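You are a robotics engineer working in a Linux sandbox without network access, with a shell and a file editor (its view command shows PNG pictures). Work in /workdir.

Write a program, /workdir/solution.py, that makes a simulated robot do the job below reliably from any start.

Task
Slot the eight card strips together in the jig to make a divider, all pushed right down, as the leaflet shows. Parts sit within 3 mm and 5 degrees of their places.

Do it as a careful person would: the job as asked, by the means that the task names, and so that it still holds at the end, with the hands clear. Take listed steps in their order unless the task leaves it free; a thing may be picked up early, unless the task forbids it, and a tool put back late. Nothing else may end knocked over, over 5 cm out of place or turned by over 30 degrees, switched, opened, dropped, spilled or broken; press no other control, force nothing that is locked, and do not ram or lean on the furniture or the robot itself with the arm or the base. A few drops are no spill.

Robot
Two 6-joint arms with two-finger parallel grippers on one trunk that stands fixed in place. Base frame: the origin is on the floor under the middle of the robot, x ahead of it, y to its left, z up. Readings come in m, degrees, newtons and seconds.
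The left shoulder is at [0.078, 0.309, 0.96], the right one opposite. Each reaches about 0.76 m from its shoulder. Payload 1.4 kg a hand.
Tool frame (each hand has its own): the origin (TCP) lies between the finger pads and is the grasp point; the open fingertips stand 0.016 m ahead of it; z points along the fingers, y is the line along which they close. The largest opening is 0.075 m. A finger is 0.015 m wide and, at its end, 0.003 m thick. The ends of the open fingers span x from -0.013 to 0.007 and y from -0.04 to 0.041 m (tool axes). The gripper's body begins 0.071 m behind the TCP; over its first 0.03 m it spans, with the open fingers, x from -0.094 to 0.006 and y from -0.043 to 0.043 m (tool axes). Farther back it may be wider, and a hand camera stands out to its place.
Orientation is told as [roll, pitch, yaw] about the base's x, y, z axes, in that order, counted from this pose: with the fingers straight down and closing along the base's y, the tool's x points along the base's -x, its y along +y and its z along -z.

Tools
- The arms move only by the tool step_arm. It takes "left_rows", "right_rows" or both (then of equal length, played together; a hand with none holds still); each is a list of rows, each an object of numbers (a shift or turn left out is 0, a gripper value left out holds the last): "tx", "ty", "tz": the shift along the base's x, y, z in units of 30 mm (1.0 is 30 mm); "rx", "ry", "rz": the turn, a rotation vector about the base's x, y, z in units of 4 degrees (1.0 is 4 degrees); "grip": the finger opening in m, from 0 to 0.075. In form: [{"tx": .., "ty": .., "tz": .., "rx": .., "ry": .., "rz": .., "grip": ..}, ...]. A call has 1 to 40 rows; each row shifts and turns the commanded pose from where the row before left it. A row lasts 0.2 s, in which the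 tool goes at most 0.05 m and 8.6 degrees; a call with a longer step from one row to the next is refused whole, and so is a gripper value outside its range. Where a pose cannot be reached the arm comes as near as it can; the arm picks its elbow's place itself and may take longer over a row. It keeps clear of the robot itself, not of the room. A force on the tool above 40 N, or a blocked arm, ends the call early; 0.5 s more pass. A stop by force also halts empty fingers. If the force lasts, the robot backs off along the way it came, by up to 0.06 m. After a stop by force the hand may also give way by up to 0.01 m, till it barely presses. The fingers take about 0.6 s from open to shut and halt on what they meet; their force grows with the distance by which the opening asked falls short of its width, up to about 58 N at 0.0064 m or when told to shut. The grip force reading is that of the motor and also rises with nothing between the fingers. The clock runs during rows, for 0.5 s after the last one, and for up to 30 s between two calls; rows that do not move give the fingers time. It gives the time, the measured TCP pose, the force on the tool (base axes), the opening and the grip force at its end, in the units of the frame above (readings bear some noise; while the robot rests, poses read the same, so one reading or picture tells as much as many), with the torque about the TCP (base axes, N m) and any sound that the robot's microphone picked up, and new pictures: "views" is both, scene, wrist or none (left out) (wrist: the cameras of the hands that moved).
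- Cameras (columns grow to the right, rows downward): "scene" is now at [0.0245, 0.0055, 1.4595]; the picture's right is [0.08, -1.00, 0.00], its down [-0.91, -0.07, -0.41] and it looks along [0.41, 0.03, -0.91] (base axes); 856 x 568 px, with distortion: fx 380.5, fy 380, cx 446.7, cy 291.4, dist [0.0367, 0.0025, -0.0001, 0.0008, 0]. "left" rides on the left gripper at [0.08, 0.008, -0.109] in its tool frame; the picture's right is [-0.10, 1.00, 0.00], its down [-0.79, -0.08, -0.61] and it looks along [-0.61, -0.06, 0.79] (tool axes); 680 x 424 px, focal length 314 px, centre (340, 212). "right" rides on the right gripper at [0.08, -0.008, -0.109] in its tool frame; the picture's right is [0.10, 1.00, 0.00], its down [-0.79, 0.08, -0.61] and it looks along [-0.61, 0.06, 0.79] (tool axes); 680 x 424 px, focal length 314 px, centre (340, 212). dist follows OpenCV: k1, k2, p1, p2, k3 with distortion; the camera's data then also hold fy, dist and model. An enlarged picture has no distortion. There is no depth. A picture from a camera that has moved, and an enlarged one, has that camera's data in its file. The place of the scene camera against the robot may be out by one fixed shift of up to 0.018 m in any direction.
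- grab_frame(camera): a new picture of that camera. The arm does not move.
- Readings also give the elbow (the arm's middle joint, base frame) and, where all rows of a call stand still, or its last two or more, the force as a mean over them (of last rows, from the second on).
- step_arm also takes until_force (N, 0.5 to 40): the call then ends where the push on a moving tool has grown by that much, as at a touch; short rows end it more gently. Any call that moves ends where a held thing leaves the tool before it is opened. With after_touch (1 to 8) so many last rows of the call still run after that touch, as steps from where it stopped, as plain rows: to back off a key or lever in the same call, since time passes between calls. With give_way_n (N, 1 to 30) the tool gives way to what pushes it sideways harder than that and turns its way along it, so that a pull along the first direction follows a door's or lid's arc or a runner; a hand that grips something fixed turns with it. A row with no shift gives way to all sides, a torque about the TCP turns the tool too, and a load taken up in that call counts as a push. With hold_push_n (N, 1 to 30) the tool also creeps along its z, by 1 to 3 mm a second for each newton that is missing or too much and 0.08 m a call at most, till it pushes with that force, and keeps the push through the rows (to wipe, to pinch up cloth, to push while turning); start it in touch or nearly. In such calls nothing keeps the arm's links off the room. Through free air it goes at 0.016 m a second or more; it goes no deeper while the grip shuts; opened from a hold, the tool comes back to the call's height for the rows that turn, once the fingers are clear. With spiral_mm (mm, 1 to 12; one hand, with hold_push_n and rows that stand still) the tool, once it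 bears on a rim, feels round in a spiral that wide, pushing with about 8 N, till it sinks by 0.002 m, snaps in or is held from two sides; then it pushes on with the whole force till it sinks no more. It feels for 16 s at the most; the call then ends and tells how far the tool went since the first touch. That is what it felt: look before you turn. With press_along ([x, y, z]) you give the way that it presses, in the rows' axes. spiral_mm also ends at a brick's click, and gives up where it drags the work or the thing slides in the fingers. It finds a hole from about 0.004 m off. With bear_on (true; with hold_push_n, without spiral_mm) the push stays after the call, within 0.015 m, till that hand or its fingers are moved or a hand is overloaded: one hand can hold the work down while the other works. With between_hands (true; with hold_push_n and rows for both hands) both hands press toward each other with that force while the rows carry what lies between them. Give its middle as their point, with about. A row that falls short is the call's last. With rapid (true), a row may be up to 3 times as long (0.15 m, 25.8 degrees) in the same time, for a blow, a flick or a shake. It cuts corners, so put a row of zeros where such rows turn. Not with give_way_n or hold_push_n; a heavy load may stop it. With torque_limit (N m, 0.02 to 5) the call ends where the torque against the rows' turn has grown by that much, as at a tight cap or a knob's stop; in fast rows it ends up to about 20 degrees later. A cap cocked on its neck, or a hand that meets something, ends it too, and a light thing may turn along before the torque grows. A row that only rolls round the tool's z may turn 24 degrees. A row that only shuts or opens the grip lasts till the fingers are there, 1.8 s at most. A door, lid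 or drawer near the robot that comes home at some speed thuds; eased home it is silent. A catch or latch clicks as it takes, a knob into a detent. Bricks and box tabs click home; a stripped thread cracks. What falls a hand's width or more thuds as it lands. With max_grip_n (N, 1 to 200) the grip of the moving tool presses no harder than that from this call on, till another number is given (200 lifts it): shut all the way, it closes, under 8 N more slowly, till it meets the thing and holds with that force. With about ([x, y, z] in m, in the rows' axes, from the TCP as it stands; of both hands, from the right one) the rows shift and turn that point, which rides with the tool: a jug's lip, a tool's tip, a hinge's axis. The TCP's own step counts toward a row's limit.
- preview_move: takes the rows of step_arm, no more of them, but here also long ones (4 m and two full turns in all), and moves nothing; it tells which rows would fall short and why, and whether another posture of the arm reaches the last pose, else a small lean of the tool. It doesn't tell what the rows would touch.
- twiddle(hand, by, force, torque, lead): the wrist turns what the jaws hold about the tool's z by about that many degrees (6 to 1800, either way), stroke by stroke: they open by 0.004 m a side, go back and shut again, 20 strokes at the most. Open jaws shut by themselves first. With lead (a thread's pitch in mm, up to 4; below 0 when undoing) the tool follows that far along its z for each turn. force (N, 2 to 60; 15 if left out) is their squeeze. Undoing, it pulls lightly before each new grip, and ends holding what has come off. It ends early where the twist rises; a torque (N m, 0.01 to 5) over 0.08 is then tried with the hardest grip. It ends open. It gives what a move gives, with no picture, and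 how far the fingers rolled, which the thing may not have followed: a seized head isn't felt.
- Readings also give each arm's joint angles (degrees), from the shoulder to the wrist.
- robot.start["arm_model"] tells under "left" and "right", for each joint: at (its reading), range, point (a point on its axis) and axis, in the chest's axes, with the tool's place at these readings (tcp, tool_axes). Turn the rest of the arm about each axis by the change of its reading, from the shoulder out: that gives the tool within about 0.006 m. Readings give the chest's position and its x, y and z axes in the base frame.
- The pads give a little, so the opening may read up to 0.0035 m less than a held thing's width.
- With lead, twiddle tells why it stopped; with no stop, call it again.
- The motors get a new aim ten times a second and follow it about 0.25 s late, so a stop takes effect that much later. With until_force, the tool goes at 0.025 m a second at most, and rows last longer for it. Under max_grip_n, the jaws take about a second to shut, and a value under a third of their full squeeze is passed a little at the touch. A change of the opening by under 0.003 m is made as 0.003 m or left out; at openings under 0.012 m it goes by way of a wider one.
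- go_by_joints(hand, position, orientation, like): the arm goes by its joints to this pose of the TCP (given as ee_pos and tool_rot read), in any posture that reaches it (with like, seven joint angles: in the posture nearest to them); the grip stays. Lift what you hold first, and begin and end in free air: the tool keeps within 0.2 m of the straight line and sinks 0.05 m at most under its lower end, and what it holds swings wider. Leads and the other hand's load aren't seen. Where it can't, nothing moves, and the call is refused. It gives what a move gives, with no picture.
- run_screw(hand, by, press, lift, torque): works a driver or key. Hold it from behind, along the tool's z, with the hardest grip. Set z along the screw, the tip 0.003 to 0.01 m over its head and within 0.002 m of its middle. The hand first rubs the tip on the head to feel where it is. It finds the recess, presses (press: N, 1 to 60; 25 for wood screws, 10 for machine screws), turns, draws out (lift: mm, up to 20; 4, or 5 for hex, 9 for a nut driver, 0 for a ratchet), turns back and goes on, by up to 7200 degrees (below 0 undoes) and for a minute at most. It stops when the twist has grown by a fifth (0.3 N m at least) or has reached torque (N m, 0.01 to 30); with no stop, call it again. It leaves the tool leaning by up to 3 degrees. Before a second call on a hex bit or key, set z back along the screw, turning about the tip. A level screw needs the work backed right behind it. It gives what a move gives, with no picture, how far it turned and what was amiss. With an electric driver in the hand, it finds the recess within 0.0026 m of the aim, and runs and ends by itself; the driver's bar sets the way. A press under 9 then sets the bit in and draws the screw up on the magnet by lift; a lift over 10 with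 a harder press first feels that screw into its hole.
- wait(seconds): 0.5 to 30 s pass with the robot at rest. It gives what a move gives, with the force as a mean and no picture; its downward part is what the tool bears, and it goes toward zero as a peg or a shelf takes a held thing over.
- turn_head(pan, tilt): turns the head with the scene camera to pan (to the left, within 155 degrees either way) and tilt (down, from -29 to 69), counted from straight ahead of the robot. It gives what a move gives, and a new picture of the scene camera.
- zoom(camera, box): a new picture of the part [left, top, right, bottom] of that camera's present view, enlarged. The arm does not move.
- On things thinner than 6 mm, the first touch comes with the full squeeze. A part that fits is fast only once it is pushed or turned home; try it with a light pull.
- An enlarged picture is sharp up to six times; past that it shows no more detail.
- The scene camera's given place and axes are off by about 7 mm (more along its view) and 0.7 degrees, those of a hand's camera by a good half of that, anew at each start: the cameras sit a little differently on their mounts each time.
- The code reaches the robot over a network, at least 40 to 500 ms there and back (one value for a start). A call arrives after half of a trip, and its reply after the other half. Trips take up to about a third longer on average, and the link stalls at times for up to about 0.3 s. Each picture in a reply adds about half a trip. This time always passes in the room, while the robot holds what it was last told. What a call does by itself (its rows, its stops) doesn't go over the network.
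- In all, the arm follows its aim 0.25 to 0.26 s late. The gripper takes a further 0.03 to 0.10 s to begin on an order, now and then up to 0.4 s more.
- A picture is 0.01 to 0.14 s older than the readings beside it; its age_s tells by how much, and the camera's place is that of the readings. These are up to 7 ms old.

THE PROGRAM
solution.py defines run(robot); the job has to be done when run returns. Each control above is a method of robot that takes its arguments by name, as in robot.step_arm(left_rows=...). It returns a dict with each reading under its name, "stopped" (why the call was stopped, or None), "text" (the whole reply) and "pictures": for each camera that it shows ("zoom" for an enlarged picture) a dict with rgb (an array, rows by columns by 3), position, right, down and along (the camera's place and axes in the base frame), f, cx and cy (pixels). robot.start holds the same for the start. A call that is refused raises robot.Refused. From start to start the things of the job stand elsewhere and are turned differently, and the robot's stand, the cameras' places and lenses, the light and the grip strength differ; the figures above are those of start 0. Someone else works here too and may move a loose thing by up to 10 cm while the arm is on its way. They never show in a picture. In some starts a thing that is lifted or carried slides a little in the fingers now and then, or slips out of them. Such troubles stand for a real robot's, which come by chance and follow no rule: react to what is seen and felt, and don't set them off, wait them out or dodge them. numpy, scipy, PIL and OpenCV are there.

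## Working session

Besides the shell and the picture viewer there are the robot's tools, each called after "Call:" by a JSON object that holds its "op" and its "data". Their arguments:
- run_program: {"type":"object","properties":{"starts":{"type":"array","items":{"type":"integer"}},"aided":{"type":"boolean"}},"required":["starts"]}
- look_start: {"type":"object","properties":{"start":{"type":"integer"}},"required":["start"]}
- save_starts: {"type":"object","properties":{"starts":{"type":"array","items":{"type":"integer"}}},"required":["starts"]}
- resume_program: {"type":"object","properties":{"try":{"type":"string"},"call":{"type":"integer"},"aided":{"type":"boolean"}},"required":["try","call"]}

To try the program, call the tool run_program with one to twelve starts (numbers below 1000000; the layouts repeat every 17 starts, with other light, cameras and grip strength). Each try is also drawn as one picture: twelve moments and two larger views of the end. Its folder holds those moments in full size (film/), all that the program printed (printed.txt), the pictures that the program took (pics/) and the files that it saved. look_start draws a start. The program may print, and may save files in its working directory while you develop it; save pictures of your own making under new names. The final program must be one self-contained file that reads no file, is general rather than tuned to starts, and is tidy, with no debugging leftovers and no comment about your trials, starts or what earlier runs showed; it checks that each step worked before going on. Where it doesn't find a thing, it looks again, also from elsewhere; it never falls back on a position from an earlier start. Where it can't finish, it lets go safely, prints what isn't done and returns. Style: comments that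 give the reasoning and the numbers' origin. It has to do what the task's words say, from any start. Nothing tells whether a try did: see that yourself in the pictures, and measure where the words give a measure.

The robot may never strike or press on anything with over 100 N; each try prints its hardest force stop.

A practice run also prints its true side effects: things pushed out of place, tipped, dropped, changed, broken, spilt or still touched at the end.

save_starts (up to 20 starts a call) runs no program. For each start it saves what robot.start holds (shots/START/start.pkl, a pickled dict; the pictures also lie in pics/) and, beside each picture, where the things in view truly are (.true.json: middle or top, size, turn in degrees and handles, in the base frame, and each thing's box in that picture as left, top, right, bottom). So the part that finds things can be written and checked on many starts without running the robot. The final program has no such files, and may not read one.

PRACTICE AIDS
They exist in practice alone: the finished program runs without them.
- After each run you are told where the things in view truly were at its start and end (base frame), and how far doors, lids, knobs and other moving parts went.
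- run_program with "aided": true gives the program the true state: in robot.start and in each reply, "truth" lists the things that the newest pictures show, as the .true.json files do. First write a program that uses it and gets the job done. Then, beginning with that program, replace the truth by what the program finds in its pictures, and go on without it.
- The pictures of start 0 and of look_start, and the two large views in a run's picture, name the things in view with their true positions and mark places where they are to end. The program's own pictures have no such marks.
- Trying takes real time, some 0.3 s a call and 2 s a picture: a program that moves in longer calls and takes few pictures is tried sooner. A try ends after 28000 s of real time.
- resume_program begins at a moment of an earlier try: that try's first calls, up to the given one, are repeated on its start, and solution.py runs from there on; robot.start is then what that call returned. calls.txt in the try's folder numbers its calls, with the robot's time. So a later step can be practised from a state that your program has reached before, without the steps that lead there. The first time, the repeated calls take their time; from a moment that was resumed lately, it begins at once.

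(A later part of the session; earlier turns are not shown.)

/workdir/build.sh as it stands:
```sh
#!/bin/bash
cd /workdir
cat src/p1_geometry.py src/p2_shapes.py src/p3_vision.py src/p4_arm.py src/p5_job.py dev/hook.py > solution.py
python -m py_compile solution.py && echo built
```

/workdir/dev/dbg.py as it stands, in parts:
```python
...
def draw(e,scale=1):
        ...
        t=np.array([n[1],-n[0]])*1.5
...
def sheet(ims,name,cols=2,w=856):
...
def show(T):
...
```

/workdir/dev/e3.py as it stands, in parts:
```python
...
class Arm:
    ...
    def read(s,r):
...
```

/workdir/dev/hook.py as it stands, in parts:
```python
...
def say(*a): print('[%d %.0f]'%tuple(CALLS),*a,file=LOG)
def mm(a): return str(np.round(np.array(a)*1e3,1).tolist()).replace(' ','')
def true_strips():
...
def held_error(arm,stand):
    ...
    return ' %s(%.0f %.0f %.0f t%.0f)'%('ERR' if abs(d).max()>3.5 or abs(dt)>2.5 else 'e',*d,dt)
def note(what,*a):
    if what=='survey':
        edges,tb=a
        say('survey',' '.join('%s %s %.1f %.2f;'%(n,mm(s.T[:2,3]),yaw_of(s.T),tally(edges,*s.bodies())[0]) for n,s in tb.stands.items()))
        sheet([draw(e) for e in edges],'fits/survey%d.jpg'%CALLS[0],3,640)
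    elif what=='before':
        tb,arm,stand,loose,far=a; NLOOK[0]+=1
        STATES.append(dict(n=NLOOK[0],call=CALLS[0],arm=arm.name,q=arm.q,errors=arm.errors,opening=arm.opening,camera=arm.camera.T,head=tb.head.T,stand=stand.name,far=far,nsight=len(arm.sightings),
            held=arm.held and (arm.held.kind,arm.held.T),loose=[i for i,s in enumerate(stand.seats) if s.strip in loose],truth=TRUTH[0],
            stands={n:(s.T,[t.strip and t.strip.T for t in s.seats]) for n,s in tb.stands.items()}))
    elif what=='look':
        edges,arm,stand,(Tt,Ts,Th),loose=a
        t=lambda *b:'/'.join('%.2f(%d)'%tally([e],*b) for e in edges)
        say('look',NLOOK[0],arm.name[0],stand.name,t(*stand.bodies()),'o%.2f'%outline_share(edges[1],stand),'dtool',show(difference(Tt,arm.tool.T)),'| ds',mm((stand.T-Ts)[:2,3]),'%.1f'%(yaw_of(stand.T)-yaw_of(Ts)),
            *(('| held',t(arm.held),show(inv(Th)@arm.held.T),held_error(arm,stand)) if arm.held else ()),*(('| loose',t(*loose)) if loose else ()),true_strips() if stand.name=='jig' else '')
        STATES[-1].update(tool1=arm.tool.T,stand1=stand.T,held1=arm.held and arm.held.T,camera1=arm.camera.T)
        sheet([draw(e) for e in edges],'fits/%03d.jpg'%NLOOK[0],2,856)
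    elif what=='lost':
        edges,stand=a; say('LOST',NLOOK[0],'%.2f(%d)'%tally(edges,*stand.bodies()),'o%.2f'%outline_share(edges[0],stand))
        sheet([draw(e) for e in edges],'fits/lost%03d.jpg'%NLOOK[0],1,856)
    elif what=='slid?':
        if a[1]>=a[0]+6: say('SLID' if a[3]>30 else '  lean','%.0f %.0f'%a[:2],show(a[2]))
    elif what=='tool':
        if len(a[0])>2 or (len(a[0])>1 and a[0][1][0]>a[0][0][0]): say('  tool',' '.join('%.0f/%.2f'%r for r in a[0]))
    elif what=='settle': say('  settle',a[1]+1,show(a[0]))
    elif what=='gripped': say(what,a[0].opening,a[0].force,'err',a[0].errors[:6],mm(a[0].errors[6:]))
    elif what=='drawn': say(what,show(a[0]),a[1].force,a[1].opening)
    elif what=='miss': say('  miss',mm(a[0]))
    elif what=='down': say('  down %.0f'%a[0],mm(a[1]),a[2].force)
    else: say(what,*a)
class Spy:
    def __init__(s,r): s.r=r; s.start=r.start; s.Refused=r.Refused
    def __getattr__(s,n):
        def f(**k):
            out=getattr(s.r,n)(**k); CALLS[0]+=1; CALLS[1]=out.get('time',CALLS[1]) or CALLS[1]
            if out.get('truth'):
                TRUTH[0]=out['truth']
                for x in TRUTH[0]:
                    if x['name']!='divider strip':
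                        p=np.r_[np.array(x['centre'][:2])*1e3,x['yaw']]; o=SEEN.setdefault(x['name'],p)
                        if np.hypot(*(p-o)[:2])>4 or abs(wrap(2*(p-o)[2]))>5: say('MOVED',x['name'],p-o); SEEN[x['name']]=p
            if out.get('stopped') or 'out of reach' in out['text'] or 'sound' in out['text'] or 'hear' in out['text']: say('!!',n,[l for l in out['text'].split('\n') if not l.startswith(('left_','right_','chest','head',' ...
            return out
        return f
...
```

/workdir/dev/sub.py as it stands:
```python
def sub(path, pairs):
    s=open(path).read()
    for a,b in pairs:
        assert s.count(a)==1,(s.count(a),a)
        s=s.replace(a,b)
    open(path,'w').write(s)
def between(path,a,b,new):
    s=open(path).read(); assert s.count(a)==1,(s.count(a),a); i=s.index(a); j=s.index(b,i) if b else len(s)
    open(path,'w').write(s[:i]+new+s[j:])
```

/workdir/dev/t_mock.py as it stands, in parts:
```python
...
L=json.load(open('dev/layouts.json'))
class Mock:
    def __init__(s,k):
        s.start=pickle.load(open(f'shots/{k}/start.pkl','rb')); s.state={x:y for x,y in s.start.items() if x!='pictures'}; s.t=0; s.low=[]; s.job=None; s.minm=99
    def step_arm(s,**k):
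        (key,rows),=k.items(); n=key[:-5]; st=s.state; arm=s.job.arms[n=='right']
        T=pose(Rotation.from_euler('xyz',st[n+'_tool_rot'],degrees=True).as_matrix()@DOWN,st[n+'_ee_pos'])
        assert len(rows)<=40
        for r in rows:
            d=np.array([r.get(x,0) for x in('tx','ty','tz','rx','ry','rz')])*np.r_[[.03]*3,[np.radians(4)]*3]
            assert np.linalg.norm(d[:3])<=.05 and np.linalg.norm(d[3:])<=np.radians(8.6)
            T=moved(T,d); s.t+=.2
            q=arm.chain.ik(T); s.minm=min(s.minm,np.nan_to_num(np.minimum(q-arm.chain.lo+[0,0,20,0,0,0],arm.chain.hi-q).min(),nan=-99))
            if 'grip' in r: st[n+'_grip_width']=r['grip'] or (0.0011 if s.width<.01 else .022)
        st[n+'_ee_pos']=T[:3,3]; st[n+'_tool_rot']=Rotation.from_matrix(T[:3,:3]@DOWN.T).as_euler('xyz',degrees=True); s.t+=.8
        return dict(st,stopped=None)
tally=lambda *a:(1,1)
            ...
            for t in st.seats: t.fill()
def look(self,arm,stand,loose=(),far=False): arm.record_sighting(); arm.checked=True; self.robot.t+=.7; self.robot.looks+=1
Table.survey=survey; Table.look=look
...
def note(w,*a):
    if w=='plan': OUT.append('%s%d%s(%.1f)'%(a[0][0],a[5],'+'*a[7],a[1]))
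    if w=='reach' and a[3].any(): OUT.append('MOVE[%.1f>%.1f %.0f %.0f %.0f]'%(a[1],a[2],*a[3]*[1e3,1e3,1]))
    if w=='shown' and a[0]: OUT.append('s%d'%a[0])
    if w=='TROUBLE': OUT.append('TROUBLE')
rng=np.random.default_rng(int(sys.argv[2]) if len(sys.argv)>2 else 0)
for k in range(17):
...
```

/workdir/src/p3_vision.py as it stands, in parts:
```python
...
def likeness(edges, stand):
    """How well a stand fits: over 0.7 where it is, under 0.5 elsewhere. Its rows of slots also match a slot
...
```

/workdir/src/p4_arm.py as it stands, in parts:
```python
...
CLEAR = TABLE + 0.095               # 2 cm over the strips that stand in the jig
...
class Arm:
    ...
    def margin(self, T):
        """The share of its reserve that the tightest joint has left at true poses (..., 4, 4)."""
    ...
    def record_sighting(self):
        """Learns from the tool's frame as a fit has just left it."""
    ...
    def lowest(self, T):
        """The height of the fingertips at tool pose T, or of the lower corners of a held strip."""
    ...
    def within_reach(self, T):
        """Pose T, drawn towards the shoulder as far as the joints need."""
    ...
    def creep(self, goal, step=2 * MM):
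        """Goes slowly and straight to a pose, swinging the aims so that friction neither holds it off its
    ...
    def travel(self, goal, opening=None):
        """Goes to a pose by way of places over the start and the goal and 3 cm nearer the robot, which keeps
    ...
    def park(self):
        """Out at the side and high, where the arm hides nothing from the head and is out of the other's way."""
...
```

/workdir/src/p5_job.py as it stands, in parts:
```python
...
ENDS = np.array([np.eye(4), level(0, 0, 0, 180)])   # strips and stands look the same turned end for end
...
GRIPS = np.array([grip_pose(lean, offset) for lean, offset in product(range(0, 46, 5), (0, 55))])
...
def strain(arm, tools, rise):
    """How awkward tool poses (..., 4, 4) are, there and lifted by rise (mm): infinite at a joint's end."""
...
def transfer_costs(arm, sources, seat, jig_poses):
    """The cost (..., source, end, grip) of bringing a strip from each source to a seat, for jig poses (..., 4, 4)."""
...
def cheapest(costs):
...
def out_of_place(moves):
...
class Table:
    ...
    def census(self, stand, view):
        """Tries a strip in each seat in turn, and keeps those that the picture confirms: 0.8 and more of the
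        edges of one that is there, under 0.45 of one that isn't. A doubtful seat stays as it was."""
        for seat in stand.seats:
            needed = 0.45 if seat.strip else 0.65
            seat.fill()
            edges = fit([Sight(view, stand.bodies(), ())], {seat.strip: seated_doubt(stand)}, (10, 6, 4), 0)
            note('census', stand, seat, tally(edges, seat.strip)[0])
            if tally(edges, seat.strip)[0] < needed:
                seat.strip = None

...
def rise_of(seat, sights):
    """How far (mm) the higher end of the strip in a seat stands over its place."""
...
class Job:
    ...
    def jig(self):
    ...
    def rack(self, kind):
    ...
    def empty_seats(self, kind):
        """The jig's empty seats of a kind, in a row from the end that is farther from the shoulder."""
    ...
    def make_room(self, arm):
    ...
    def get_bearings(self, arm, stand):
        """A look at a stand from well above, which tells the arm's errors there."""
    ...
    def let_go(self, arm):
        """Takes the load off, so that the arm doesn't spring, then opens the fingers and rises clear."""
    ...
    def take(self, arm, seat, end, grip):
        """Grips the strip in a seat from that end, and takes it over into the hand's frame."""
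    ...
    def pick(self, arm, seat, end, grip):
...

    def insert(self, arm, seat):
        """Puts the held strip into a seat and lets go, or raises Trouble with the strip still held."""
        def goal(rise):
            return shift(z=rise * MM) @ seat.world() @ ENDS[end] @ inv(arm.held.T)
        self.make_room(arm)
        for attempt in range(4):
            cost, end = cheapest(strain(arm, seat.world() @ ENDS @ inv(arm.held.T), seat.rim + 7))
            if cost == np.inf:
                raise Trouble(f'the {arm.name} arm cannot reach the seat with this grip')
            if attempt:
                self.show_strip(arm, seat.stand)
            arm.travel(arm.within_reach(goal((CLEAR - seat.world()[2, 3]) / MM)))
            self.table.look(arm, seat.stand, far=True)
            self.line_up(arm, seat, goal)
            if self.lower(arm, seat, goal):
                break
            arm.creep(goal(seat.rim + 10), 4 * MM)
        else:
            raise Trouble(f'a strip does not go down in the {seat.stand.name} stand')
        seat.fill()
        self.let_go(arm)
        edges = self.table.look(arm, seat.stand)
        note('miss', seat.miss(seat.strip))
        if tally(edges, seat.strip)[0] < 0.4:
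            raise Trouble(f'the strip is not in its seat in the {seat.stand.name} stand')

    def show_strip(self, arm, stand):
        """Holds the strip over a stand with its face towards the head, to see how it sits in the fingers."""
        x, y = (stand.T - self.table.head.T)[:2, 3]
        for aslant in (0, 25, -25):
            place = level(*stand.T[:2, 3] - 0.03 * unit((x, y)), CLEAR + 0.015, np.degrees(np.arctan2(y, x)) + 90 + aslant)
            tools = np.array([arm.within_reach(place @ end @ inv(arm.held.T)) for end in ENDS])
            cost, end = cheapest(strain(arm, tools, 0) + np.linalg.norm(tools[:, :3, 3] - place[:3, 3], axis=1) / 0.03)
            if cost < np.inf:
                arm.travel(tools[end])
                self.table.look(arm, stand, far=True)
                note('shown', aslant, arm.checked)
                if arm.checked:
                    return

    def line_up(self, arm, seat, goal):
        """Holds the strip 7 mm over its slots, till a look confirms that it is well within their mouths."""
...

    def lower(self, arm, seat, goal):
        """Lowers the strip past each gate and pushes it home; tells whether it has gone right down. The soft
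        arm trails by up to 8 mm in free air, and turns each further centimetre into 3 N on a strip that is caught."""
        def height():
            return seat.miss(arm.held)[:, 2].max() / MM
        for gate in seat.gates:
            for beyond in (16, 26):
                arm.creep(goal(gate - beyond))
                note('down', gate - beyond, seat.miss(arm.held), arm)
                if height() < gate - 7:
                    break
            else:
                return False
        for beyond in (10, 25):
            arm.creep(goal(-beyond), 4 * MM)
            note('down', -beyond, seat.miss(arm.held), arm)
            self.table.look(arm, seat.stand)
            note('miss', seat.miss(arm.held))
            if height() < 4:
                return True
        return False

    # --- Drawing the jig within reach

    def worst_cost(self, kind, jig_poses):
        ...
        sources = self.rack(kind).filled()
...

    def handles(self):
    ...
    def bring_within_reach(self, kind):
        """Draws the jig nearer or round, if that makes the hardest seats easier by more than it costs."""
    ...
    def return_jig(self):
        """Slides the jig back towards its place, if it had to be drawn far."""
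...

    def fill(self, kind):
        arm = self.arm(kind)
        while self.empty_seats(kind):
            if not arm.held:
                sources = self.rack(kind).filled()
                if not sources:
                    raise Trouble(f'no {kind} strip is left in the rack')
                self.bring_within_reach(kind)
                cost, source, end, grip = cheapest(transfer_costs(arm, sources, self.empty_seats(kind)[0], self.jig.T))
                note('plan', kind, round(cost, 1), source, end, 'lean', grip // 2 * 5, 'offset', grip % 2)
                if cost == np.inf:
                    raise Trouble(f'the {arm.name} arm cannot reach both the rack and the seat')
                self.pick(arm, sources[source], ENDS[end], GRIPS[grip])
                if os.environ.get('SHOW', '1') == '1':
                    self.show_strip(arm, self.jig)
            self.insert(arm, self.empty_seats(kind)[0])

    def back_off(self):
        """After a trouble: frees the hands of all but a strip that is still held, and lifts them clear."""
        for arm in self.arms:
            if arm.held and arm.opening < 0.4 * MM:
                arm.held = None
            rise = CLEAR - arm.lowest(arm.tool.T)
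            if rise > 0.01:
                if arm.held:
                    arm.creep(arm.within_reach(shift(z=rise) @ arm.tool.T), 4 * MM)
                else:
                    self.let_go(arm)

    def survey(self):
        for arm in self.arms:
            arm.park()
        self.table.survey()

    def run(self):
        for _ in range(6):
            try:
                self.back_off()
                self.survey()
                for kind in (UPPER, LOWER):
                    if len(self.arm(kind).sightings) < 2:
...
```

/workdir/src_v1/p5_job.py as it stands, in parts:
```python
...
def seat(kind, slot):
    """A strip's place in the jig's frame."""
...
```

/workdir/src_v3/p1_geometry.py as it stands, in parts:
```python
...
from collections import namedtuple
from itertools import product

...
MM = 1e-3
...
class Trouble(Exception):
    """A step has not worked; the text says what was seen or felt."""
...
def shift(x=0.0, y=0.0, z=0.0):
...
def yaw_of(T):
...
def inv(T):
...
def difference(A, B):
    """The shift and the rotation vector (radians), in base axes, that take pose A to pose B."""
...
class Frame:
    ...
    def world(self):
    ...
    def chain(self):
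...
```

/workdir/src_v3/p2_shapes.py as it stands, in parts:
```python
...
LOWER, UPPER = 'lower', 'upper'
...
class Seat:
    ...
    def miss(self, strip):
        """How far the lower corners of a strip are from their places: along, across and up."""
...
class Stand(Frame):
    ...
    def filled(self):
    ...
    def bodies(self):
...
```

```bash
cd /workdir && python - <<'E'
exec(open('dev/sub.py').read())
P='src/p5_job.py'
sub(P,[
('''keeps those that the picture confirms: 0.8 and more of the
        edges of one that is there, under 0.45 of one that isn't. A doubtful seat stays as it was."""''','''keeps those that the picture confirms: over 0.85 of the
        edges of one that is there, up to 0.5 of one that isn't. A doubtful seat stays as it was."""'''),
("needed = 0.45 if seat.strip else 0.65","needed = 0.55 if seat.strip else 0.7"),
])
between(P,'    def insert(self','    def show_strip','''    def insert(self, arm, seat):
        """Puts the held strip into a seat and lets go."""
        def goal(rise):
            return shift(z=rise * MM) @ seat.world() @ ENDS[end] @ inv(arm.held.T)
        self.make_room(arm)
        for _ in range(3):
            cost, end = cheapest(strain(arm, seat.world() @ ENDS @ inv(arm.held.T), seat.rim + 7))
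            if cost == np.inf:
                raise Trouble(f'the {arm.name} arm cannot reach the seat with this grip')
            self.show_strip(arm, seat.stand)
            arm.travel(arm.within_reach(goal((CLEAR - seat.world()[2, 3]) / MM)))
            self.table.look(arm, seat.stand, far=True)
            self.line_up(arm, seat, goal)
            if self.enter(arm, seat, goal) and self.push_home(arm, seat, goal):
                break
            arm.creep(goal(seat.rim + 10), 4 * MM)
        else:
            raise Trouble(f'a strip does not go down in the {seat.stand.name} stand')
        grip = inv(arm.held.T)
        if self.release(arm, seat) > 3:
            self.take(arm, seat, ENDS[end], grip)
            self.push_home(arm, seat, goal)
            self.release(arm, seat)

''')
between(P,'    def lower(self','    # --- Drawing the jig','''    def enter(self, arm, seat, goal):
        """Lowers the strip past each gate; tells whether it got past. The soft arm trails by up to 8 mm in
        free air, and turns each further centimetre into 3 N on a strip that is caught."""
        for gate in seat.gates:
            for beyond in (16, 26):
                arm.creep(goal(gate - beyond))
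                note('down', gate - beyond, seat.miss(arm.held), arm)
                if seat.miss(arm.held)[:, 2].max() < (gate - 7) * MM:
                    break
            else:
                return False
        return True

    def push_home(self, arm, seat, goal):
        """Pushes the strip down with some 3 N, or 8 N if need be; tells whether a look shows it down."""
        for beyond in (10, 25):
            arm.creep(goal(-beyond), 4 * MM)
            note('down', -beyond, seat.miss(arm.held), arm)
            self.table.look(arm, seat.stand)
            note('miss', seat.miss(arm.held))
            if seat.miss(arm.held)[:, 2].max() < 4 * MM:
                return True
        return False

    def release(self, arm, seat):
        """Lets go of the strip in a seat and sees that it has stayed; returns how high (mm) it seems to stand."""
        seat.fill()
        self.let_go(arm)
        edges = self.table.look(arm, seat.stand)
        if tally(edges, seat.strip)[0] < 0.4:
            raise Trouble(f'the strip is not in its seat in the {seat.stand.name} stand')
        rise = rise_of(seat, [e.sight for e in edges])
        note('released', '%.2f' % tally(edges, seat.strip)[0], 'rise %.1f' % rise)
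        return rise

    def rack_place(self, arm):
        """The empty seat in its rack that is easiest for the held strip, and the tool's pose there."""
        seats = [seat for seat in self.rack(arm.held.kind).seats if not seat.strip]
        tools = np.array([seat.world() for seat in seats])[:, None] @ ENDS @ inv(arm.held.T)
        _, best, end = cheapest(strain(arm, tools, 35))
        return seats[best], tools[best, end]

''')
between(P,'    def fill(self, kind)',None,'''    def fill(self, kind):
        arm = self.arm(kind)
        while self.empty_seats(kind):
            if not arm.held:
                sources = self.rack(kind).filled()
                if not sources:
                    raise Trouble(f'no {kind} strip is left in the rack')
                self.bring_within_reach(kind)
                cost, source, end, grip = cheapest(transfer_costs(arm, sources, self.empty_seats(kind)[0], self.jig.T))
                note('plan', kind, round(cost, 1), source, end, 'lean', grip // 2 * 5, 'offset', grip % 2)
                if cost == np.inf:
                    raise Trouble(f'the {arm.name} arm cannot reach both the rack and the seat')
                self.pick(arm, sources[source], ENDS[end], GRIPS[grip])
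            self.insert(arm, self.empty_seats(kind)[0])

    def back_off(self):
        """Frees the hands of all but a strip that is still held, and lifts them clear."""
        for arm in self.arms:
            if arm.held and arm.opening < 0.4 * MM:
                arm.held = None
            rise = CLEAR - arm.lowest(arm.tool.T)
            if rise > 0.01:
                if arm.held:
                    arm.creep(arm.within_reach(shift(z=rise) @ arm.tool.T), 4 * MM)
                else:
                    self.let_go(arm)

    def survey(self):
        for arm in self.arms:
            arm.park()
        self.table.survey()

    def carry_on(self, new_grip):
        """Does what is left of the job, from whatever state it is in. With new_grip, a strip that is in a
        hand first goes back to its rack, so that its grip and the jig's place are chosen anew."""
        self.back_off()
        self.survey()
        for kind in (UPPER, LOWER):
            arm = self.arm(kind)
            if len(arm.sightings) < 2:
                self.get_bearings(arm, self.jig)
                self.get_bearings(arm, self.rack(kind))
            if arm.held and new_grip:
                self.insert(arm, self.rack_place(arm)[0])
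        self.fill(LOWER)
        self.fill(UPPER)
        self.return_jig()
        self.survey()
        if self.seated() < 8:
            raise Trouble('the last look does not show all the strips in their seats')

    def seated(self):
        return len(self.jig.filled()) if 'jig' in self.table.stands else 0

    def empty_hand(self, arm):
        """Puts a held strip back into its rack; where sight fails, it is lowered over an empty seat and left."""
        with suppress(Trouble):
            self.back_off()
            if arm.held:
                self.insert(arm, self.rack_place(arm)[0])
        if arm.held:
            tool = arm.within_reach(self.rack_place(arm)[1])
            with suppress(Trouble):
                arm.travel(shift(z=0.04) @ tool)
                arm.creep(tool)
            self.let_go(arm)
        arm.park()

    def run(self):
        """Works on till the job is done, or five tries in a row have brought no further strip in."""
        most = failures = 0
        while failures < 5:
            try:
                self.carry_on(new_grip=failures > 1)
                return print('The divider is together: all eight strips are seen in their seats.')
            except (Trouble, self.table.robot.Refused) as trouble:
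                print(f'With {self.seated()} strips in: {trouble}.')
                note('TROUBLE', trouble)
            most, failures = max(most, self.seated()), 1 if self.seated() > most else failures + 1
        for arm in self.arms:
            with suppress(Trouble, self.table.robot.Refused):
                self.empty_hand(arm)
        print(f'Not finished: {8 - self.seated()} of the eight strips are not seen in their seats in the jig.')
        if out_of_place(self.drawn):
            print('The jig is not back in its place.')


def run(robot):
    Job(robot).run()
''')
sub('src/p1_geometry.py',[("from itertools import product","from contextlib import suppress\nfrom itertools import product")])

H='dev/hook.py'
between(H,"def note(what,*a):","class Spy:",'''BEF=[None]; HANDLE=[None]; CS=[]
def note(what,*a):
    if what=='survey':
        edges,tb=a
        say('survey',' '.join('%s %s %.1f %.2f;'%(n,mm(s.T[:2,3]),yaw_of(s.T),tally(edges,*s.bodies())[0]) for n,s in tb.stands.items()))
        sheet([draw(e) for e in edges],'fits/survey%d.jpg'%CALLS[0],3,640)
    elif what=='census':
        CS.append('%.2f'%a[2])
        if a[1] is a[0].seats[-1]: say('census',a[0].name,*CS); CS.clear()
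    elif what=='handle': HANDLE[0]=a[0]
    elif what=='before':
        tb,arm,stand,far=a; NLOOK[0]+=1; BEF[0]=(arm.tool.T,stand.T,arm.held and arm.held.T)
        STATES.append(dict(n=NLOOK[0],call=CALLS[0],arm=arm.name,q=arm.q,errors=arm.errors,opening=arm.opening,camera=arm.camera.T,head=tb.head.T,stand=stand.name,far=far,nsight=len(arm.sightings),
            held=arm.held and (arm.held.kind,arm.held.T),rest=arm.held and arm.held.rest,loose=[i for i,s in enumerate(stand.seats) if s.strip and s.strip is HANDLE[0]],truth=TRUTH[0],
            stands={n:(s.T,[t.strip and t.strip.T for t in s.seats]) for n,s in tb.stands.items()})); HANDLE[0]=None
    elif what=='look':
        edges,arm,stand=a; Tt,Ts,Th=BEF[0]; loose=[stand.seats[i].strip for i in STATES[-1]['loose']]
        t=lambda *b:'/'.join('%.2f(%d)'%tally([e],*b) for e in edges)
        say('look',NLOOK[0],arm.name[0],stand.name,t(*stand.bodies()),'dtool',show(difference(Tt,arm.tool.T)),'| ds',mm((stand.T-Ts)[:2,3]),'%.1f'%(yaw_of(stand.T)-yaw_of(Ts)),
            *(('| held',t(arm.held),show(inv(Th)@arm.held.T),held_error(arm,stand)) if arm.held else ()),*(('| loose',t(*loose)) if loose else ()),true_strips() if stand.name=='jig' else '')
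        STATES[-1].update(tool1=arm.tool.T,stand1=stand.T,held1=arm.held and arm.held.T,camera1=arm.camera.T)
        sheet([draw(e) for e in edges],'fits/%03d.jpg'%NLOOK[0],2,856)
    elif what=='lost':
        edges,stand=a; say('LOST',NLOOK[0],'%.2f(%d)'%tally(edges,*stand.bodies()),'l%.2f'%likeness(edges[0],stand))
        sheet([draw(e) for e in edges],'fits/lost%03d.jpg'%NLOOK[0],1,856)
    elif what=='slid':
        if a[0]>6: say('SLID' if a[0]>15 else '  slid?','%.0f'%a[0],show(inv(a[1].held.rest)@a[1].held.T),'%.2f(%d)'%a[2])
    elif what=='tool':
        if len(a[0])>2 or (len(a[0])>1 and a[0][1][0]>a[0][0][0]): say('  tool',' '.join('%.0f/%.2f'%r for r in a[0]))
    elif what=='settle': say('  settle',a[1]+1,show(a[0]))
    elif what=='gripped': say(what,a[0].opening,a[0].force,'err',a[0].errors[:6],mm(a[0].errors[6:]))
    elif what=='drawn': say(what,show(a[0]),a[1].force,a[1].opening)
    elif what=='miss': say('  miss',mm(a[0]))
    elif what=='down': say('  down %.0f'%a[0],mm(a[1]),a[2].force,'m%.2f'%a[2].margin(a[2].tool.T))
    else: say(what,*a)
''')
sub('dev/t_mock.py',[
("def look(self,arm,stand,loose=(),far=False): arm.record_sighting(); arm.checked=True; self.robot.t+=.7; self.robot.looks+=1","def look(self,arm,stand,far=False): arm.record_sighting(); arm.checked=True; self.robot.t+=.7; self.robot.looks+=1; return []\nrise_of=lambda *a:0"),
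("class Mock:\n","class Mock:\n    Refused=ZeroDivisionError\n"),
("q-arm.chain.lo+[0,0,20,0,0,0]","q-arm.chain.lo+[0,0,8,0,0,0]"),
("if w=='TROUBLE': OUT.append('TROUBLE')","if w=='TROUBLE': OUT.append('TROUBLE(%s)'%a[0])"),
("rng=np.random","_print=print\ndef print(*a):\n    if not isinstance(a[0],str): _print(*a)\nrng=np.random"),
])
E
python dev/t_mock.py 0.01 1
```

```text
0 MOVE[15.5>4.1 -34 12 -22] l20(0.7) l15(0.4) l15(0.4) l15(0.4) u20(0.9) u10(0.3) u10(0.2) u15(0.4) | t442 looks 63 minmargin 6.8 cpu 0.8
1 MOVE[3.4>3.0 -28 23 22] l10(0.3) l5(0.1) l0(0.0) l0(0.0) u10(0.2) u5(0.1) u5(0.1) u0(0.1) | t464 looks 63 minmargin 6.8 cpu 0.8
2 l15(0.5) l5(0.1) l0(0.1) l0(0.1) u10(0.2) u5(0.1) u0(0.1) u0(0.1) | t430 looks 60 minmargin 3.1 cpu 0.6
3 l25(1.1) l10(0.3) l5(0.1) l5(0.1) u15(0.4) u10(0.2) u5(0.1) u5(0.1) | t407 looks 60 minmargin 6.8 cpu 0.6
4 MOVE[inf>4.0 -36 0 22] l25(1.1) l10(0.3) l5(0.1) l0(0.1) u15(0.4) u10(0.2) u5(0.1) u0(0.1) | t466 looks 63 minmargin 6.8 cpu 0.8
5 l20(0.7) l10(0.2) l0(0.1) l0(0.0) u10(0.2) u0(0.1) u0(0.0) u0(0.0) | t410 looks 60 minmargin 6.6 cpu 0.6
6 l25(1.0) l15(0.4) l10(0.2) l5(0.1) u5(0.1) u0(0.1) u0(0.0) u0(0.0) | t427 looks 60 minmargin 6.8 cpu 0.6
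7 MOVE[inf>6.6 -34 -12 46] l10(0.3) l5(0.1) l5(0.1) l5(0.1) u30(1.4) u25(1.1) u25(1.0) u25(1.0) MOVE[0.0>0.0 -34 -12 46] | t486 looks 66 minmargin 6.8 cpu 0.8
8 MOVE[inf>6.0 -71 -26 -46] l10(0.2) l10(0.2) l10(0.2) l10(0.2) u20(0.7) u10(0.2) u5(0.1) u5(0.1) MOVE[0.0>0.0 -71 -26 -46] | t489 looks 66 minmargin 6.8 cpu 1.0
9 MOVE[inf>5.1 -34 12 22] l30(1.5) l15(0.4) l5(0.2) l0(0.1) u25(1.0) u20(0.7) u15(0.4) u10(0.2) | t475 looks 63 minmargin 6.8 cpu 0.8
10 MOVE[8.2>5.9 -38 -66 -22] l5(0.0) l5(0.0) l5(0.0) l5(0.0) u25(1.0) u20(0.7) u15(0.4) u15(0.4) MOVE[0.0>0.0 -38 -66 -22] | t486 looks 66 minmargin 6.8 cpu 0.8
11 MOVE[8.5>3.7 -34 -12 -22] l5(0.1) l0(0.1) l0(0.1) l0(0.1) u25(1.1) u15(0.4) u10(0.2) u5(0.1) | t454 looks 63 minmargin 6.9 cpu 0.8
12 l30(1.4) l25(1.0) l25(1.0) l25(1.0) u30(1.5) u20(0.7) u15(0.4) u10(0.2) | t411 looks 60 minmargin 4.2 cpu 1.1
13 l0(0.0) l0(0.0) l0(0.0) l0(0.0) u5(0.1) u5(0.1) u5(0.1) u0(0.0) | t421 looks 60 minmargin 6.8 cpu 0.6
14 MOVE[inf>6.1 -71 26 -46] l20(0.7) l20(0.6) l15(0.4) l15(0.4) u15(0.4) u10(0.2) u10(0.2) u10(0.2) MOVE[0.0>0.0 -71 26 -46] | t496 looks 66 minmargin 6.8 cpu 1.0
15 MOVE[inf>4.7 -34 12 -22] l30(1.6) l10(0.3) l0(0.1) l0(0.1) u15(0.5) u0(0.1) u0(0.1) u0(0.1) | t466 looks 63 minmargin 6.8 cpu 1.0
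16 MOVE[9.4>5.5 -28 23 -22] l35(2.0) l30(1.5) l30(1.5) l30(1.5) u25(1.0) u20(0.7) u15(0.4) u15(0.4) | t460 looks 63 minmargin 6.8 cpu 1.1
```

```bash
cd /workdir && ./build.sh
```

```text
built
```

Call:
{"op": "run_program", "data": {"starts": [34,35,37,41,42,43,44,45,46,47,48,50]}}

```text
start 34: the program ran to its end; ended at 185 s after 84 calls; force stops 0; side effects: none; picture: runs/016_start34/film.png
truly, at the start (base frame, m): 
truly, at the end (base frame, m): 
With 0 strips in: the jig stand is not where it was.
With 0 strips in: the jig stand is not where it was.
With 0 strips in: the jig stand is not where it was.
With 0 strips in: the jig stand is not where it was.
With 0 strips in: the jig stand is not where it was.
Not finished: 8 of the eight strips are not seen in their seats in the jig.
real 328 s, cpu 28, calls 84, robot time 185

start 35: the program ran to its end; ended at 657 s after 292 calls; force stops 0; side effects: none; picture: runs/016_start35/film.png
truly, at the start (base frame, m): divider jig middle [0.443, -0.035, 0.763], turned 86.0 degrees; divider strip middle [0.383, 0.315, 0.777], turned 4.0 degrees; divider strip middle [0.386, 0.271, 0.777], turned 4.0 degrees; divider strip middle [0.389, 0.227, 0.777], turned 4.0 degrees; divider strip middle [0.392, 0.183, 0.777], turned 4.0 degrees; divider strip middle [0.5, -0.247, 0.777], turned -23.0 degrees; divider strip middle [0.482, -0.287, 0.777], turned -23.0 degrees; divider strip middle [0.465, -0.328, 0.777], turned -23.0 degrees; divider strip middle [0.447, -0.368, 0.777], turned -23.0 degrees; blue strip rack middle [0.388, 0.249, 0.754], turned -86.0 degrees; grey strip rack middle [0.474, -0.307, 0.754], turned -113.0 degrees
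truly, at the end (base frame, m): divider jig middle [0.417, -0.038, 0.763], turned 107.0 degrees; divider strip middle [0.495, -0.014, 0.786], turned -73.0 degrees; divider strip middle [0.443, -0.03, 0.786], turned -73.0 degrees; divider strip middle [0.391, -0.047, 0.786], turned -73.0 degrees; divider strip middle [0.338, -0.063, 0.786], turned -73.0 degrees; divider strip middle [0.441, -0.117, 0.786], turned 18.0 degrees; divider strip middle [0.425, -0.064, 0.786], turned 18.0 degrees; divider strip middle [0.409, -0.012, 0.786], turned 18.0 degrees; divider strip middle [0.392, 0.041, 0.786], turned 17.0 degrees; blue strip rack middle [0.388, 0.248, 0.754], turned -86.0 degrees; grey strip rack middle [0.474, -0.307, 0.754], turned -113.0 degrees
The divider is together: all eight strips are seen in their seats.
real 1284 s, cpu 65, calls 292, robot time 652

start 37: the program ran to its end; ended at 584 s after 279 calls; force stops 0; side effects: none; picture: runs/016_start37/film.png
truly, at the start (base frame, m): 
truly, at the end (base frame, m): divider jig middle [0.45, -0.005, 0.763], turned -83.0 degrees; divider strip middle [0.477, -0.002, 0.786], turned -83.0 degrees; divider strip middle [0.532, 0.004, 0.786], turned -83.0 degrees; divider strip middle [0.422, -0.009, 0.786], turned -83.0 degrees; divider strip middle [0.368, -0.016, 0.786], turned -83.0 degrees; divider strip middle [0.459, -0.088, 0.786], turned 7.0 degrees; divider strip middle [0.453, -0.033, 0.786], turned 7.0 degrees; divider strip middle [0.44, 0.076, 0.786], turned 7.0 degrees; divider strip middle [0.446, 0.022, 0.786], turned 7.0 degrees; grey strip rack middle [0.481, -0.252, 0.754], turned -86.0 degrees; blue strip rack middle [0.523, 0.281, 0.754], turned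 -90.0 degrees
The divider is together: all eight strips are seen in their seats.
real 1167 s, cpu 65, calls 279, robot time 580

start 41: the program crashed; ended at 535 s after 284 calls; force stops 0; side effects: dv high1 is still touched; picture: runs/016_start41/film.png
truly, at the start (base frame, m): divider jig middle [0.509, 0.102, 0.763], turned 78.0 degrees; divider strip middle [0.52, 0.421, 0.777], turned 2.0 degrees; divider strip middle [0.522, 0.377, 0.777], turned 2.0 degrees; divider strip middle [0.524, 0.333, 0.777], turned 2.0 degrees; divider strip middle [0.526, 0.289, 0.777], turned 2.0 degrees; divider strip middle [0.552, -0.112, 0.777], turned 14.0 degrees; divider strip middle [0.562, -0.154, 0.777], turned 14.0 degrees; divider strip middle [0.573, -0.197, 0.777], turned 14.0 degrees; divider strip middle [0.583, -0.24, 0.777], turned 14.0 degrees; blue strip rack middle [0.523, 0.355, 0.754], turned -88.0 degrees; large taped parcel middle [0.35, -0.83, 0.829], turned -2.0 degrees; grey strip rack middle [0.567, -0.176, 0.754], turned -76.0 degrees
truly, at the end (base frame, m): divider jig middle [0.486, 0.083, 0.763], turned 124.0 degrees; divider strip middle [0.417, 0.037, 0.786], turned -56.0 degrees; divider strip middle [0.509, 0.099, 0.786], turned -56.0 degrees; divider strip middle [0.554, 0.129, 0.786], turned -56.0 degrees; divider strip middle [0.463, 0.068, 0.786], turned -56.0 degrees; divider strip middle [0.552, -0.112, 0.777], turned 14.0 degrees; divider strip middle [0.447, 0.066, 0.873], turned 101.0 degrees; divider strip middle [0.44, 0.151, 0.786], turned 34.0 degrees; divider strip middle [0.471, 0.106, 0.786], turned 34.0 degrees; grey strip rack middle [0.568, -0.176, 0.754], turned -76.0 degrees; blue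 strip rack middle [0.523, 0.355, 0.754], turned -88.0 degrees; divider leaflet middle [0.863, 0.153, 0.873], turned -97.0 degrees
  r = _umath_linalg.det(a, signature=signature)
real 1088 s, cpu 57, calls 284, robot time 535
Traceback (most recent call last):
  File "solution.py", line 1503, in run
    try: _run(Spy(robot))
         ~~~~^^^^^^^^^^^^
  File "solution.py", line 1425, in run
    Job(robot).run()
    ~~~~~~~~~~~~~~^^
  File "solution.py", line 1410, in run
    self.carry_on(new_grip=failures > 1)
    ~~~~~~~~~~~~~^^^^^^^^^^^^^^^^^^^^^^^
  File "solution.py", line 1382, in carry_on
    self.fill(UPPER)
    ~~~~~~~~~^^^^^^^
  File "solution.py", line 1350, in fill
    self.insert(arm, self.empty_seats(kind)[0])
    ~~~~~~~~~~~^^^^^^^^^^^^^^^^^^^^^^^^^^^^^^^^
  File "solution.py", line 1172, in insert
    self.show_strip(arm, seat.stand)
    ~~~~~~~~~~~~~~~^^^^^^^^^^^^^^^^^
  File "solution.py", line 1196, in show_strip
    self.table.look(arm, stand, far=True)
    ~~~~~~~~~~~~~~~^^^^^^^^^^^^^^^^^^^^^^
  File "solution.py", line 1006, in look
    fit([only(sights[0], stand.bodies())], {arm.tool: free[arm.tool]}, (reach, 12, 4))
    ~~~^^^^^^^^^^^^^^^^^^^^^^^^^^^^^^^^^^^^^^^^^^^^^^^^^^^^^^^^^^^^^^^^^^^^^^^^^^^^^^^
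  File "solution.py", line 460, in fit
    gone = np.concatenate([untwist(inv(s) @ f.T) for s, f in zip(start, frames)]) / sd
                           ~~~~~~~^^^^^^^^^^^^^^
  File "solution.py", line 78, in untwist
    return np.r_[T[:3, 3], Rotation.from_matrix(T[:3, :3]).as_rotvec()]
                           ~~~~~~~~~~~~~~~~~~~~^^^^^^^^^^^
  File "scipy/spatial/transform/_rotation.pyx", line 1159, in scipy.spatial.transform._rotation.Rotation.from_matrix
numpy.linalg.LinAlgError: SVD did not converge

start 42: the program ran to its end; ended at 656 s after 342 calls; force stops 0; side effects: none; picture: runs/016_start42/film.png
truly, at the start (base frame, m): divider jig middle [0.475, 0.025, 0.763], turned 38.0 degrees; divider strip middle [0.567, 0.376, 0.777], turned -4.0 degrees; divider strip middle [0.564, 0.332, 0.777], turned -4.0 degrees; divider strip middle [0.56, 0.288, 0.777], turned -4.0 degrees; divider strip middle [0.557, 0.244, 0.777], turned -4.0 degrees; divider strip middle [0.495, -0.225, 0.777], turned 21.0 degrees; divider strip middle [0.511, -0.266, 0.777], turned 21.0 degrees; divider strip middle [0.527, -0.307, 0.777], turned 21.0 degrees; divider strip middle [0.543, -0.348, 0.777], turned 21.0 degrees; grey strip rack middle [0.519, -0.287, 0.754], turned -69.0 degrees; blue strip rack middle [0.562, 0.31, 0.754], turned -94.0 degrees; large taped parcel middle [0.3, -0.88, 0.829], turned -2.0 degrees
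truly, at the end (base frame, m): divider jig middle [0.44, -0.007, 0.763], turned 12.0 degrees; divider strip middle [0.422, 0.074, 0.786], turned 12.0 degrees; divider strip middle [0.434, 0.02, 0.786], turned 12.0 degrees; divider strip middle [0.458, -0.088, 0.786], turned 12.0 degrees; divider strip middle [0.446, -0.034, 0.786], turned 12.0 degrees; divider strip middle [0.52, 0.011, 0.786], turned 103.0 degrees; divider strip middle [0.467, -0.001, 0.786], turned 103.0 degrees; divider strip middle [0.413, -0.013, 0.786], turned 103.0 degrees; divider strip middle [0.359, -0.024, 0.786], turned 103.0 degrees; grey strip rack middle [0.519, -0.287, 0.754], turned -69.0 degrees; blue strip rack middle [0.562, 0.31, 0.754], turned -94.0 degrees
The divider is together: all eight strips are seen in their seats.
real 1347 s, cpu 71, calls 342, robot time 653

start 43: the program ran to its end; ended at 707 s after 324 calls; force stops 0; side effects: none; picture: runs/016_start43/film.png
truly, at the start (base frame, m): divider jig middle [0.499, 0.008, 0.763], turned -96.0 degrees; divider strip middle [0.386, 0.358, 0.777], turned 8.0 degrees; divider strip middle [0.392, 0.314, 0.777], turned 8.0 degrees; divider strip middle [0.398, 0.271, 0.777], turned 8.0 degrees; divider strip middle [0.404, 0.227, 0.777], turned 8.0 degrees; divider strip middle [0.476, -0.174, 0.777], turned -4.0 degrees; divider strip middle [0.474, -0.218, 0.777], turned -4.0 degrees; divider strip middle [0.471, -0.262, 0.777], turned -4.0 degrees; divider strip middle [0.468, -0.306, 0.777], turned -4.0 degrees; grey strip rack middle [0.472, -0.24, 0.754], turned -94.0 degrees; blue strip rack middle [0.395, 0.292, 0.754], turned -82.0 degrees; divider leaflet middle [0.739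, -0.049, 0.873], turned -91.0 degrees
truly, at the end (base frame, m): divider jig middle [0.476, 0.019, 0.763], turned -75.0 degrees; divider strip middle [0.555, 0.04, 0.786], turned -75.0 degrees; divider strip middle [0.502, 0.026, 0.786], turned -75.0 degrees; divider strip middle [0.449, 0.012, 0.786], turned -75.0 degrees; divider strip middle [0.396, -0.003, 0.786], turned -75.0 degrees; divider strip middle [0.497, -0.061, 0.786], turned 15.0 degrees; divider strip middle [0.483, -0.008, 0.786], turned 15.0 degrees; divider strip middle [0.469, 0.046, 0.786], turned 15.0 degrees; divider strip middle [0.454, 0.099, 0.786], turned 15.0 degrees; blue strip rack middle [0.395, 0.292, 0.754], turned -82.0 degrees; grey strip rack middle [0.472, -0.24, 0.754], turned -93.0 degrees
The divider is together: all eight strips are seen in their seats.
real 1354 s, cpu 66, calls 324, robot time 703

start 44: the program ran to its end; ended at 600 s after 301 calls; force stops 0; side effects: none; picture: runs/016_start44/film.png
truly, at the start (base frame, m): divider jig middle [0.496, 0.108, 0.763], turned 171.0 degrees; divider strip middle [0.494, 0.425, 0.777], turned 9.0 degrees; divider strip middle [0.501, 0.382, 0.777], turned 9.0 degrees; divider strip middle [0.508, 0.338, 0.777], turned 9.0 degrees; divider strip middle [0.515, 0.295, 0.777], turned 9.0 degrees; divider strip middle [0.465, -0.141, 0.777], turned -14.0 degrees; divider strip middle [0.454, -0.183, 0.777], turned -14.0 degrees; divider strip middle [0.443, -0.226, 0.777], turned -14.0 degrees; divider strip middle [0.432, -0.269, 0.777], turned -14.0 degrees; blue strip rack middle [0.504, 0.36, 0.754], turned -81.0 degrees; grey strip rack middle [0.448, -0.205, 0.754], turned -104.0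 degrees; large taped parcel middle [0.3, -0.83, 0.829], turned -2.0 degrees
truly, at the end (base frame, m): 
The divider is together: all eight strips are seen in their seats.
real 1210 s, cpu 64, calls 301, robot time 597

start 45: the program ran to its end; ended at 577 s after 326 calls; force stops 0; side effects: none; picture: runs/016_start45/film.png
truly, at the start (base frame, m): divider jig middle [0.454, 0.055, 0.763], turned -173.0 degrees; divider strip middle [0.484, 0.407, 0.777], turned -32.0 degrees; divider strip middle [0.46, 0.37, 0.777], turned -32.0 degrees; divider strip middle [0.437, 0.333, 0.777], turned -32.0 degrees; divider strip middle [0.413, 0.296, 0.777], turned -32.0 degrees; divider strip middle [0.416, -0.147, 0.777], turned 16.0 degrees; divider strip middle [0.428, -0.19, 0.777], turned 16.0 degrees; divider strip middle [0.44, -0.232, 0.777], turned 16.0 degrees; divider strip middle [0.452, -0.274, 0.777], turned 16.0 degrees; blue strip rack middle [0.449, 0.352, 0.754], turned -122.0 degrees; grey strip rack middle [0.434, -0.211, 0.754], turned -74.0 degrees; large taped parcel middle [0.25, -0.83, 0.829], turned -2.0 degrees
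truly, at the end (base frame, m): divider jig middle [0.42, 0.049, 0.763], turned 165.0 degrees; divider strip middle [0.442, 0.128, 0.786], turned -15.0 degrees; divider strip middle [0.428, 0.075, 0.786], turned -15.0 degrees; divider strip middle [0.413, 0.022, 0.786], turned -15.0 degrees; divider strip middle [0.398, -0.031, 0.786], turned -15.0 degrees; divider strip middle [0.447, 0.042, 0.786], turned 75.0 degrees; divider strip middle [0.5, 0.027, 0.786], turned 75.0 degrees; divider strip middle [0.394, 0.056, 0.786], turned 75.0 degrees; divider strip middle [0.34, 0.071, 0.786], turned 75.0 degrees; blue strip rack middle [0.449, 0.352, 0.754], turned -122.0 degrees; grey strip rack middle [0.434, -0.21, 0.754], turned -74.0 degrees; large taped parcel middle [0.25, -0.83, 0.829], turned -2.0 degrees
The divider is together: all eight strips are seen in their seats.
real 1165 s, cpu 68, calls 326, robot time 574

start 46: the program ran to its end; ended at 434 s after 229 calls; force stops 0; side effects: none; picture: runs/016_start46/film.png
truly, at the start (base frame, m): divider jig middle [0.521, -0.052, 0.763], turned 150.0 degrees; divider strip middle [0.546, 0.276, 0.777], turned 0.0 degrees; divider strip middle [0.546, 0.232, 0.777], turned 0.0 degrees; divider strip middle [0.546, 0.188, 0.777], turned 0.0 degrees; divider strip middle [0.546, 0.144, 0.777], turned 0.0 degrees; divider strip middle [0.547, -0.307, 0.777], turned -2.0 degrees; divider strip middle [0.545, -0.351, 0.777], turned -2.0 degrees; divider strip middle [0.543, -0.395, 0.777], turned -2.0 degrees; divider strip middle [0.541, -0.439, 0.777], turned -2.0 degrees; grey strip rack middle [0.544, -0.373, 0.754], turned -92.0 degrees; blue strip rack middle [0.546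, 0.21, 0.754], turned -90.0 degrees
truly, at the end (base frame, m): divider jig middle [0.521, -0.052, 0.763], turned 150.0 degrees; divider strip middle [0.481, -0.124, 0.786], turned -30.0 degrees; divider strip middle [0.508, -0.076, 0.786], turned -30.0 degrees; divider strip middle [0.549, 0.276, 0.777], turned 0.0 degrees; divider strip middle [0.546, 0.144, 0.777], turned 0.0 degrees; divider strip middle [0.547, -0.307, 0.777], turned -2.0 degrees; divider strip middle [0.545, -0.351, 0.777], turned -2.0 degrees; divider strip middle [0.543, -0.395, 0.777], turned -2.0 degrees; divider strip middle [0.541, -0.439, 0.777], turned -2.0 degrees; grey strip rack middle [0.544, -0.373, 0.754], turned -92.0 degrees; blue strip rack middle [0.546, 0.21, 0.754], turned -90.0 degrees
With 2 strips in: the left arm cannot reach along its way.
With 2 strips in: the left arm cannot reach along its way.
With 2 strips in: the left arm cannot reach along its way.
With 2 strips in: the left arm cannot reach along its way.
With 2 strips in: the left arm cannot reach along its way.
Not finished: 6 of the eight strips are not seen in their seats in the jig.
real 885 s, cpu 62, calls 229, robot time 434

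start 47: the program ran to its end; ended at 490 s after 265 calls; force stops 0; side effects: none; picture: runs/016_start47/film.png
truly, at the start (base frame, m): 
truly, at the end (base frame, m): divider jig middle [0.364, 0.033, 0.763], turned -54.0 degrees; divider strip middle [0.297, -0.016, 0.786], turned -54.0 degrees; divider strip middle [0.387, 0.049, 0.786], turned -54.0 degrees; divider strip middle [0.431, 0.081, 0.786], turned -54.0 degrees; divider strip middle [0.342, 0.016, 0.786], turned -54.0 degrees; divider strip middle [0.316, 0.1, 0.786], turned 36.0 degrees; divider strip middle [0.348, 0.055, 0.786], turned 36.0 degrees; divider strip middle [0.38, 0.01, 0.786], turned 36.0 degrees; divider strip middle [0.413, -0.034, 0.786], turned 36.0 degrees; blue strip rack middle [0.388, 0.309, 0.754], turned -86.0 degrees; grey strip rack middle [0.406, -0.293, 0.754], turned -77.0 degrees
The divider is together: all eight strips are seen in their seats.
real 1058 s, cpu 59, calls 265, robot time 487

start 48: the program ran to its end; ended at 129 s after 48 calls; force stops 0; side effects: none; picture: runs/016_start48/film.png
truly, at the start (base frame, m): 
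truly, at the end (base frame, m): 
With 0 strips in: the left hand does not see the jig stand.
With 0 strips in: the left hand does not see the jig stand.
With 0 strips in: the left hand does not see the jig stand.
With 0 strips in: the left hand does not see the jig stand.
With 0 strips in: the left hand does not see the jig stand.
Not finished: 8 of the eight strips are not seen in their seats in the jig.
real 245 s, cpu 27, calls 48, robot time 129

start 50: the program ran to its end; ended at 661 s after 340 calls; force stops 0; side effects: none; picture: runs/016_start50/film.png
truly, at the start (base frame, m): divider jig middle [0.555, -0.089, 0.763], turned -21.0 degrees; divider strip middle [0.526, 0.275, 0.777], turned 4.0 degrees; divider strip middle [0.529, 0.231, 0.777], turned 4.0 degrees; divider strip middle [0.532, 0.187, 0.777], turned 4.0 degrees; divider strip middle [0.536, 0.143, 0.777], turned 4.0 degrees; divider strip middle [0.587, -0.298, 0.777], turned -11.0 degrees; divider strip middle [0.578, -0.341, 0.777], turned -11.0 degrees; divider strip middle [0.569, -0.385, 0.777], turned -11.0 degrees; divider strip middle [0.561, -0.428, 0.777], turned -11.0 degrees; grey strip rack middle [0.574, -0.363, 0.754], turned -101.0 degrees; blue strip rack middle [0.531, 0.209, 0.754], turned -86.0 degrees
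truly, at the end (base frame, m): divider jig middle [0.524, -0.092, 0.763], turned -43.0 degrees; divider strip middle [0.58, -0.03, 0.786], turned -43.0 degrees; divider strip middle [0.542, -0.071, 0.786], turned -43.0 degrees; divider strip middle [0.505, -0.112, 0.786], turned -43.0 degrees; divider strip middle [0.468, -0.152, 0.786], turned -43.0 degrees; divider strip middle [0.463, -0.035, 0.786], turned 48.0 degrees; divider strip middle [0.504, -0.073, 0.786], turned 47.0 degrees; divider strip middle [0.544, -0.11, 0.786], turned 47.0 degrees; divider strip middle [0.585, -0.147, 0.786], turned 47.0 degrees; grey strip rack middle [0.574, -0.363, 0.754], turned -101.0 degrees; blue strip rack middle [0.531, 0.209, 0.754], turned -86.0 degrees
The divider is together: all eight strips are seen in their seats.
real 1344 s, cpu 70, calls 340, robot time 658
```

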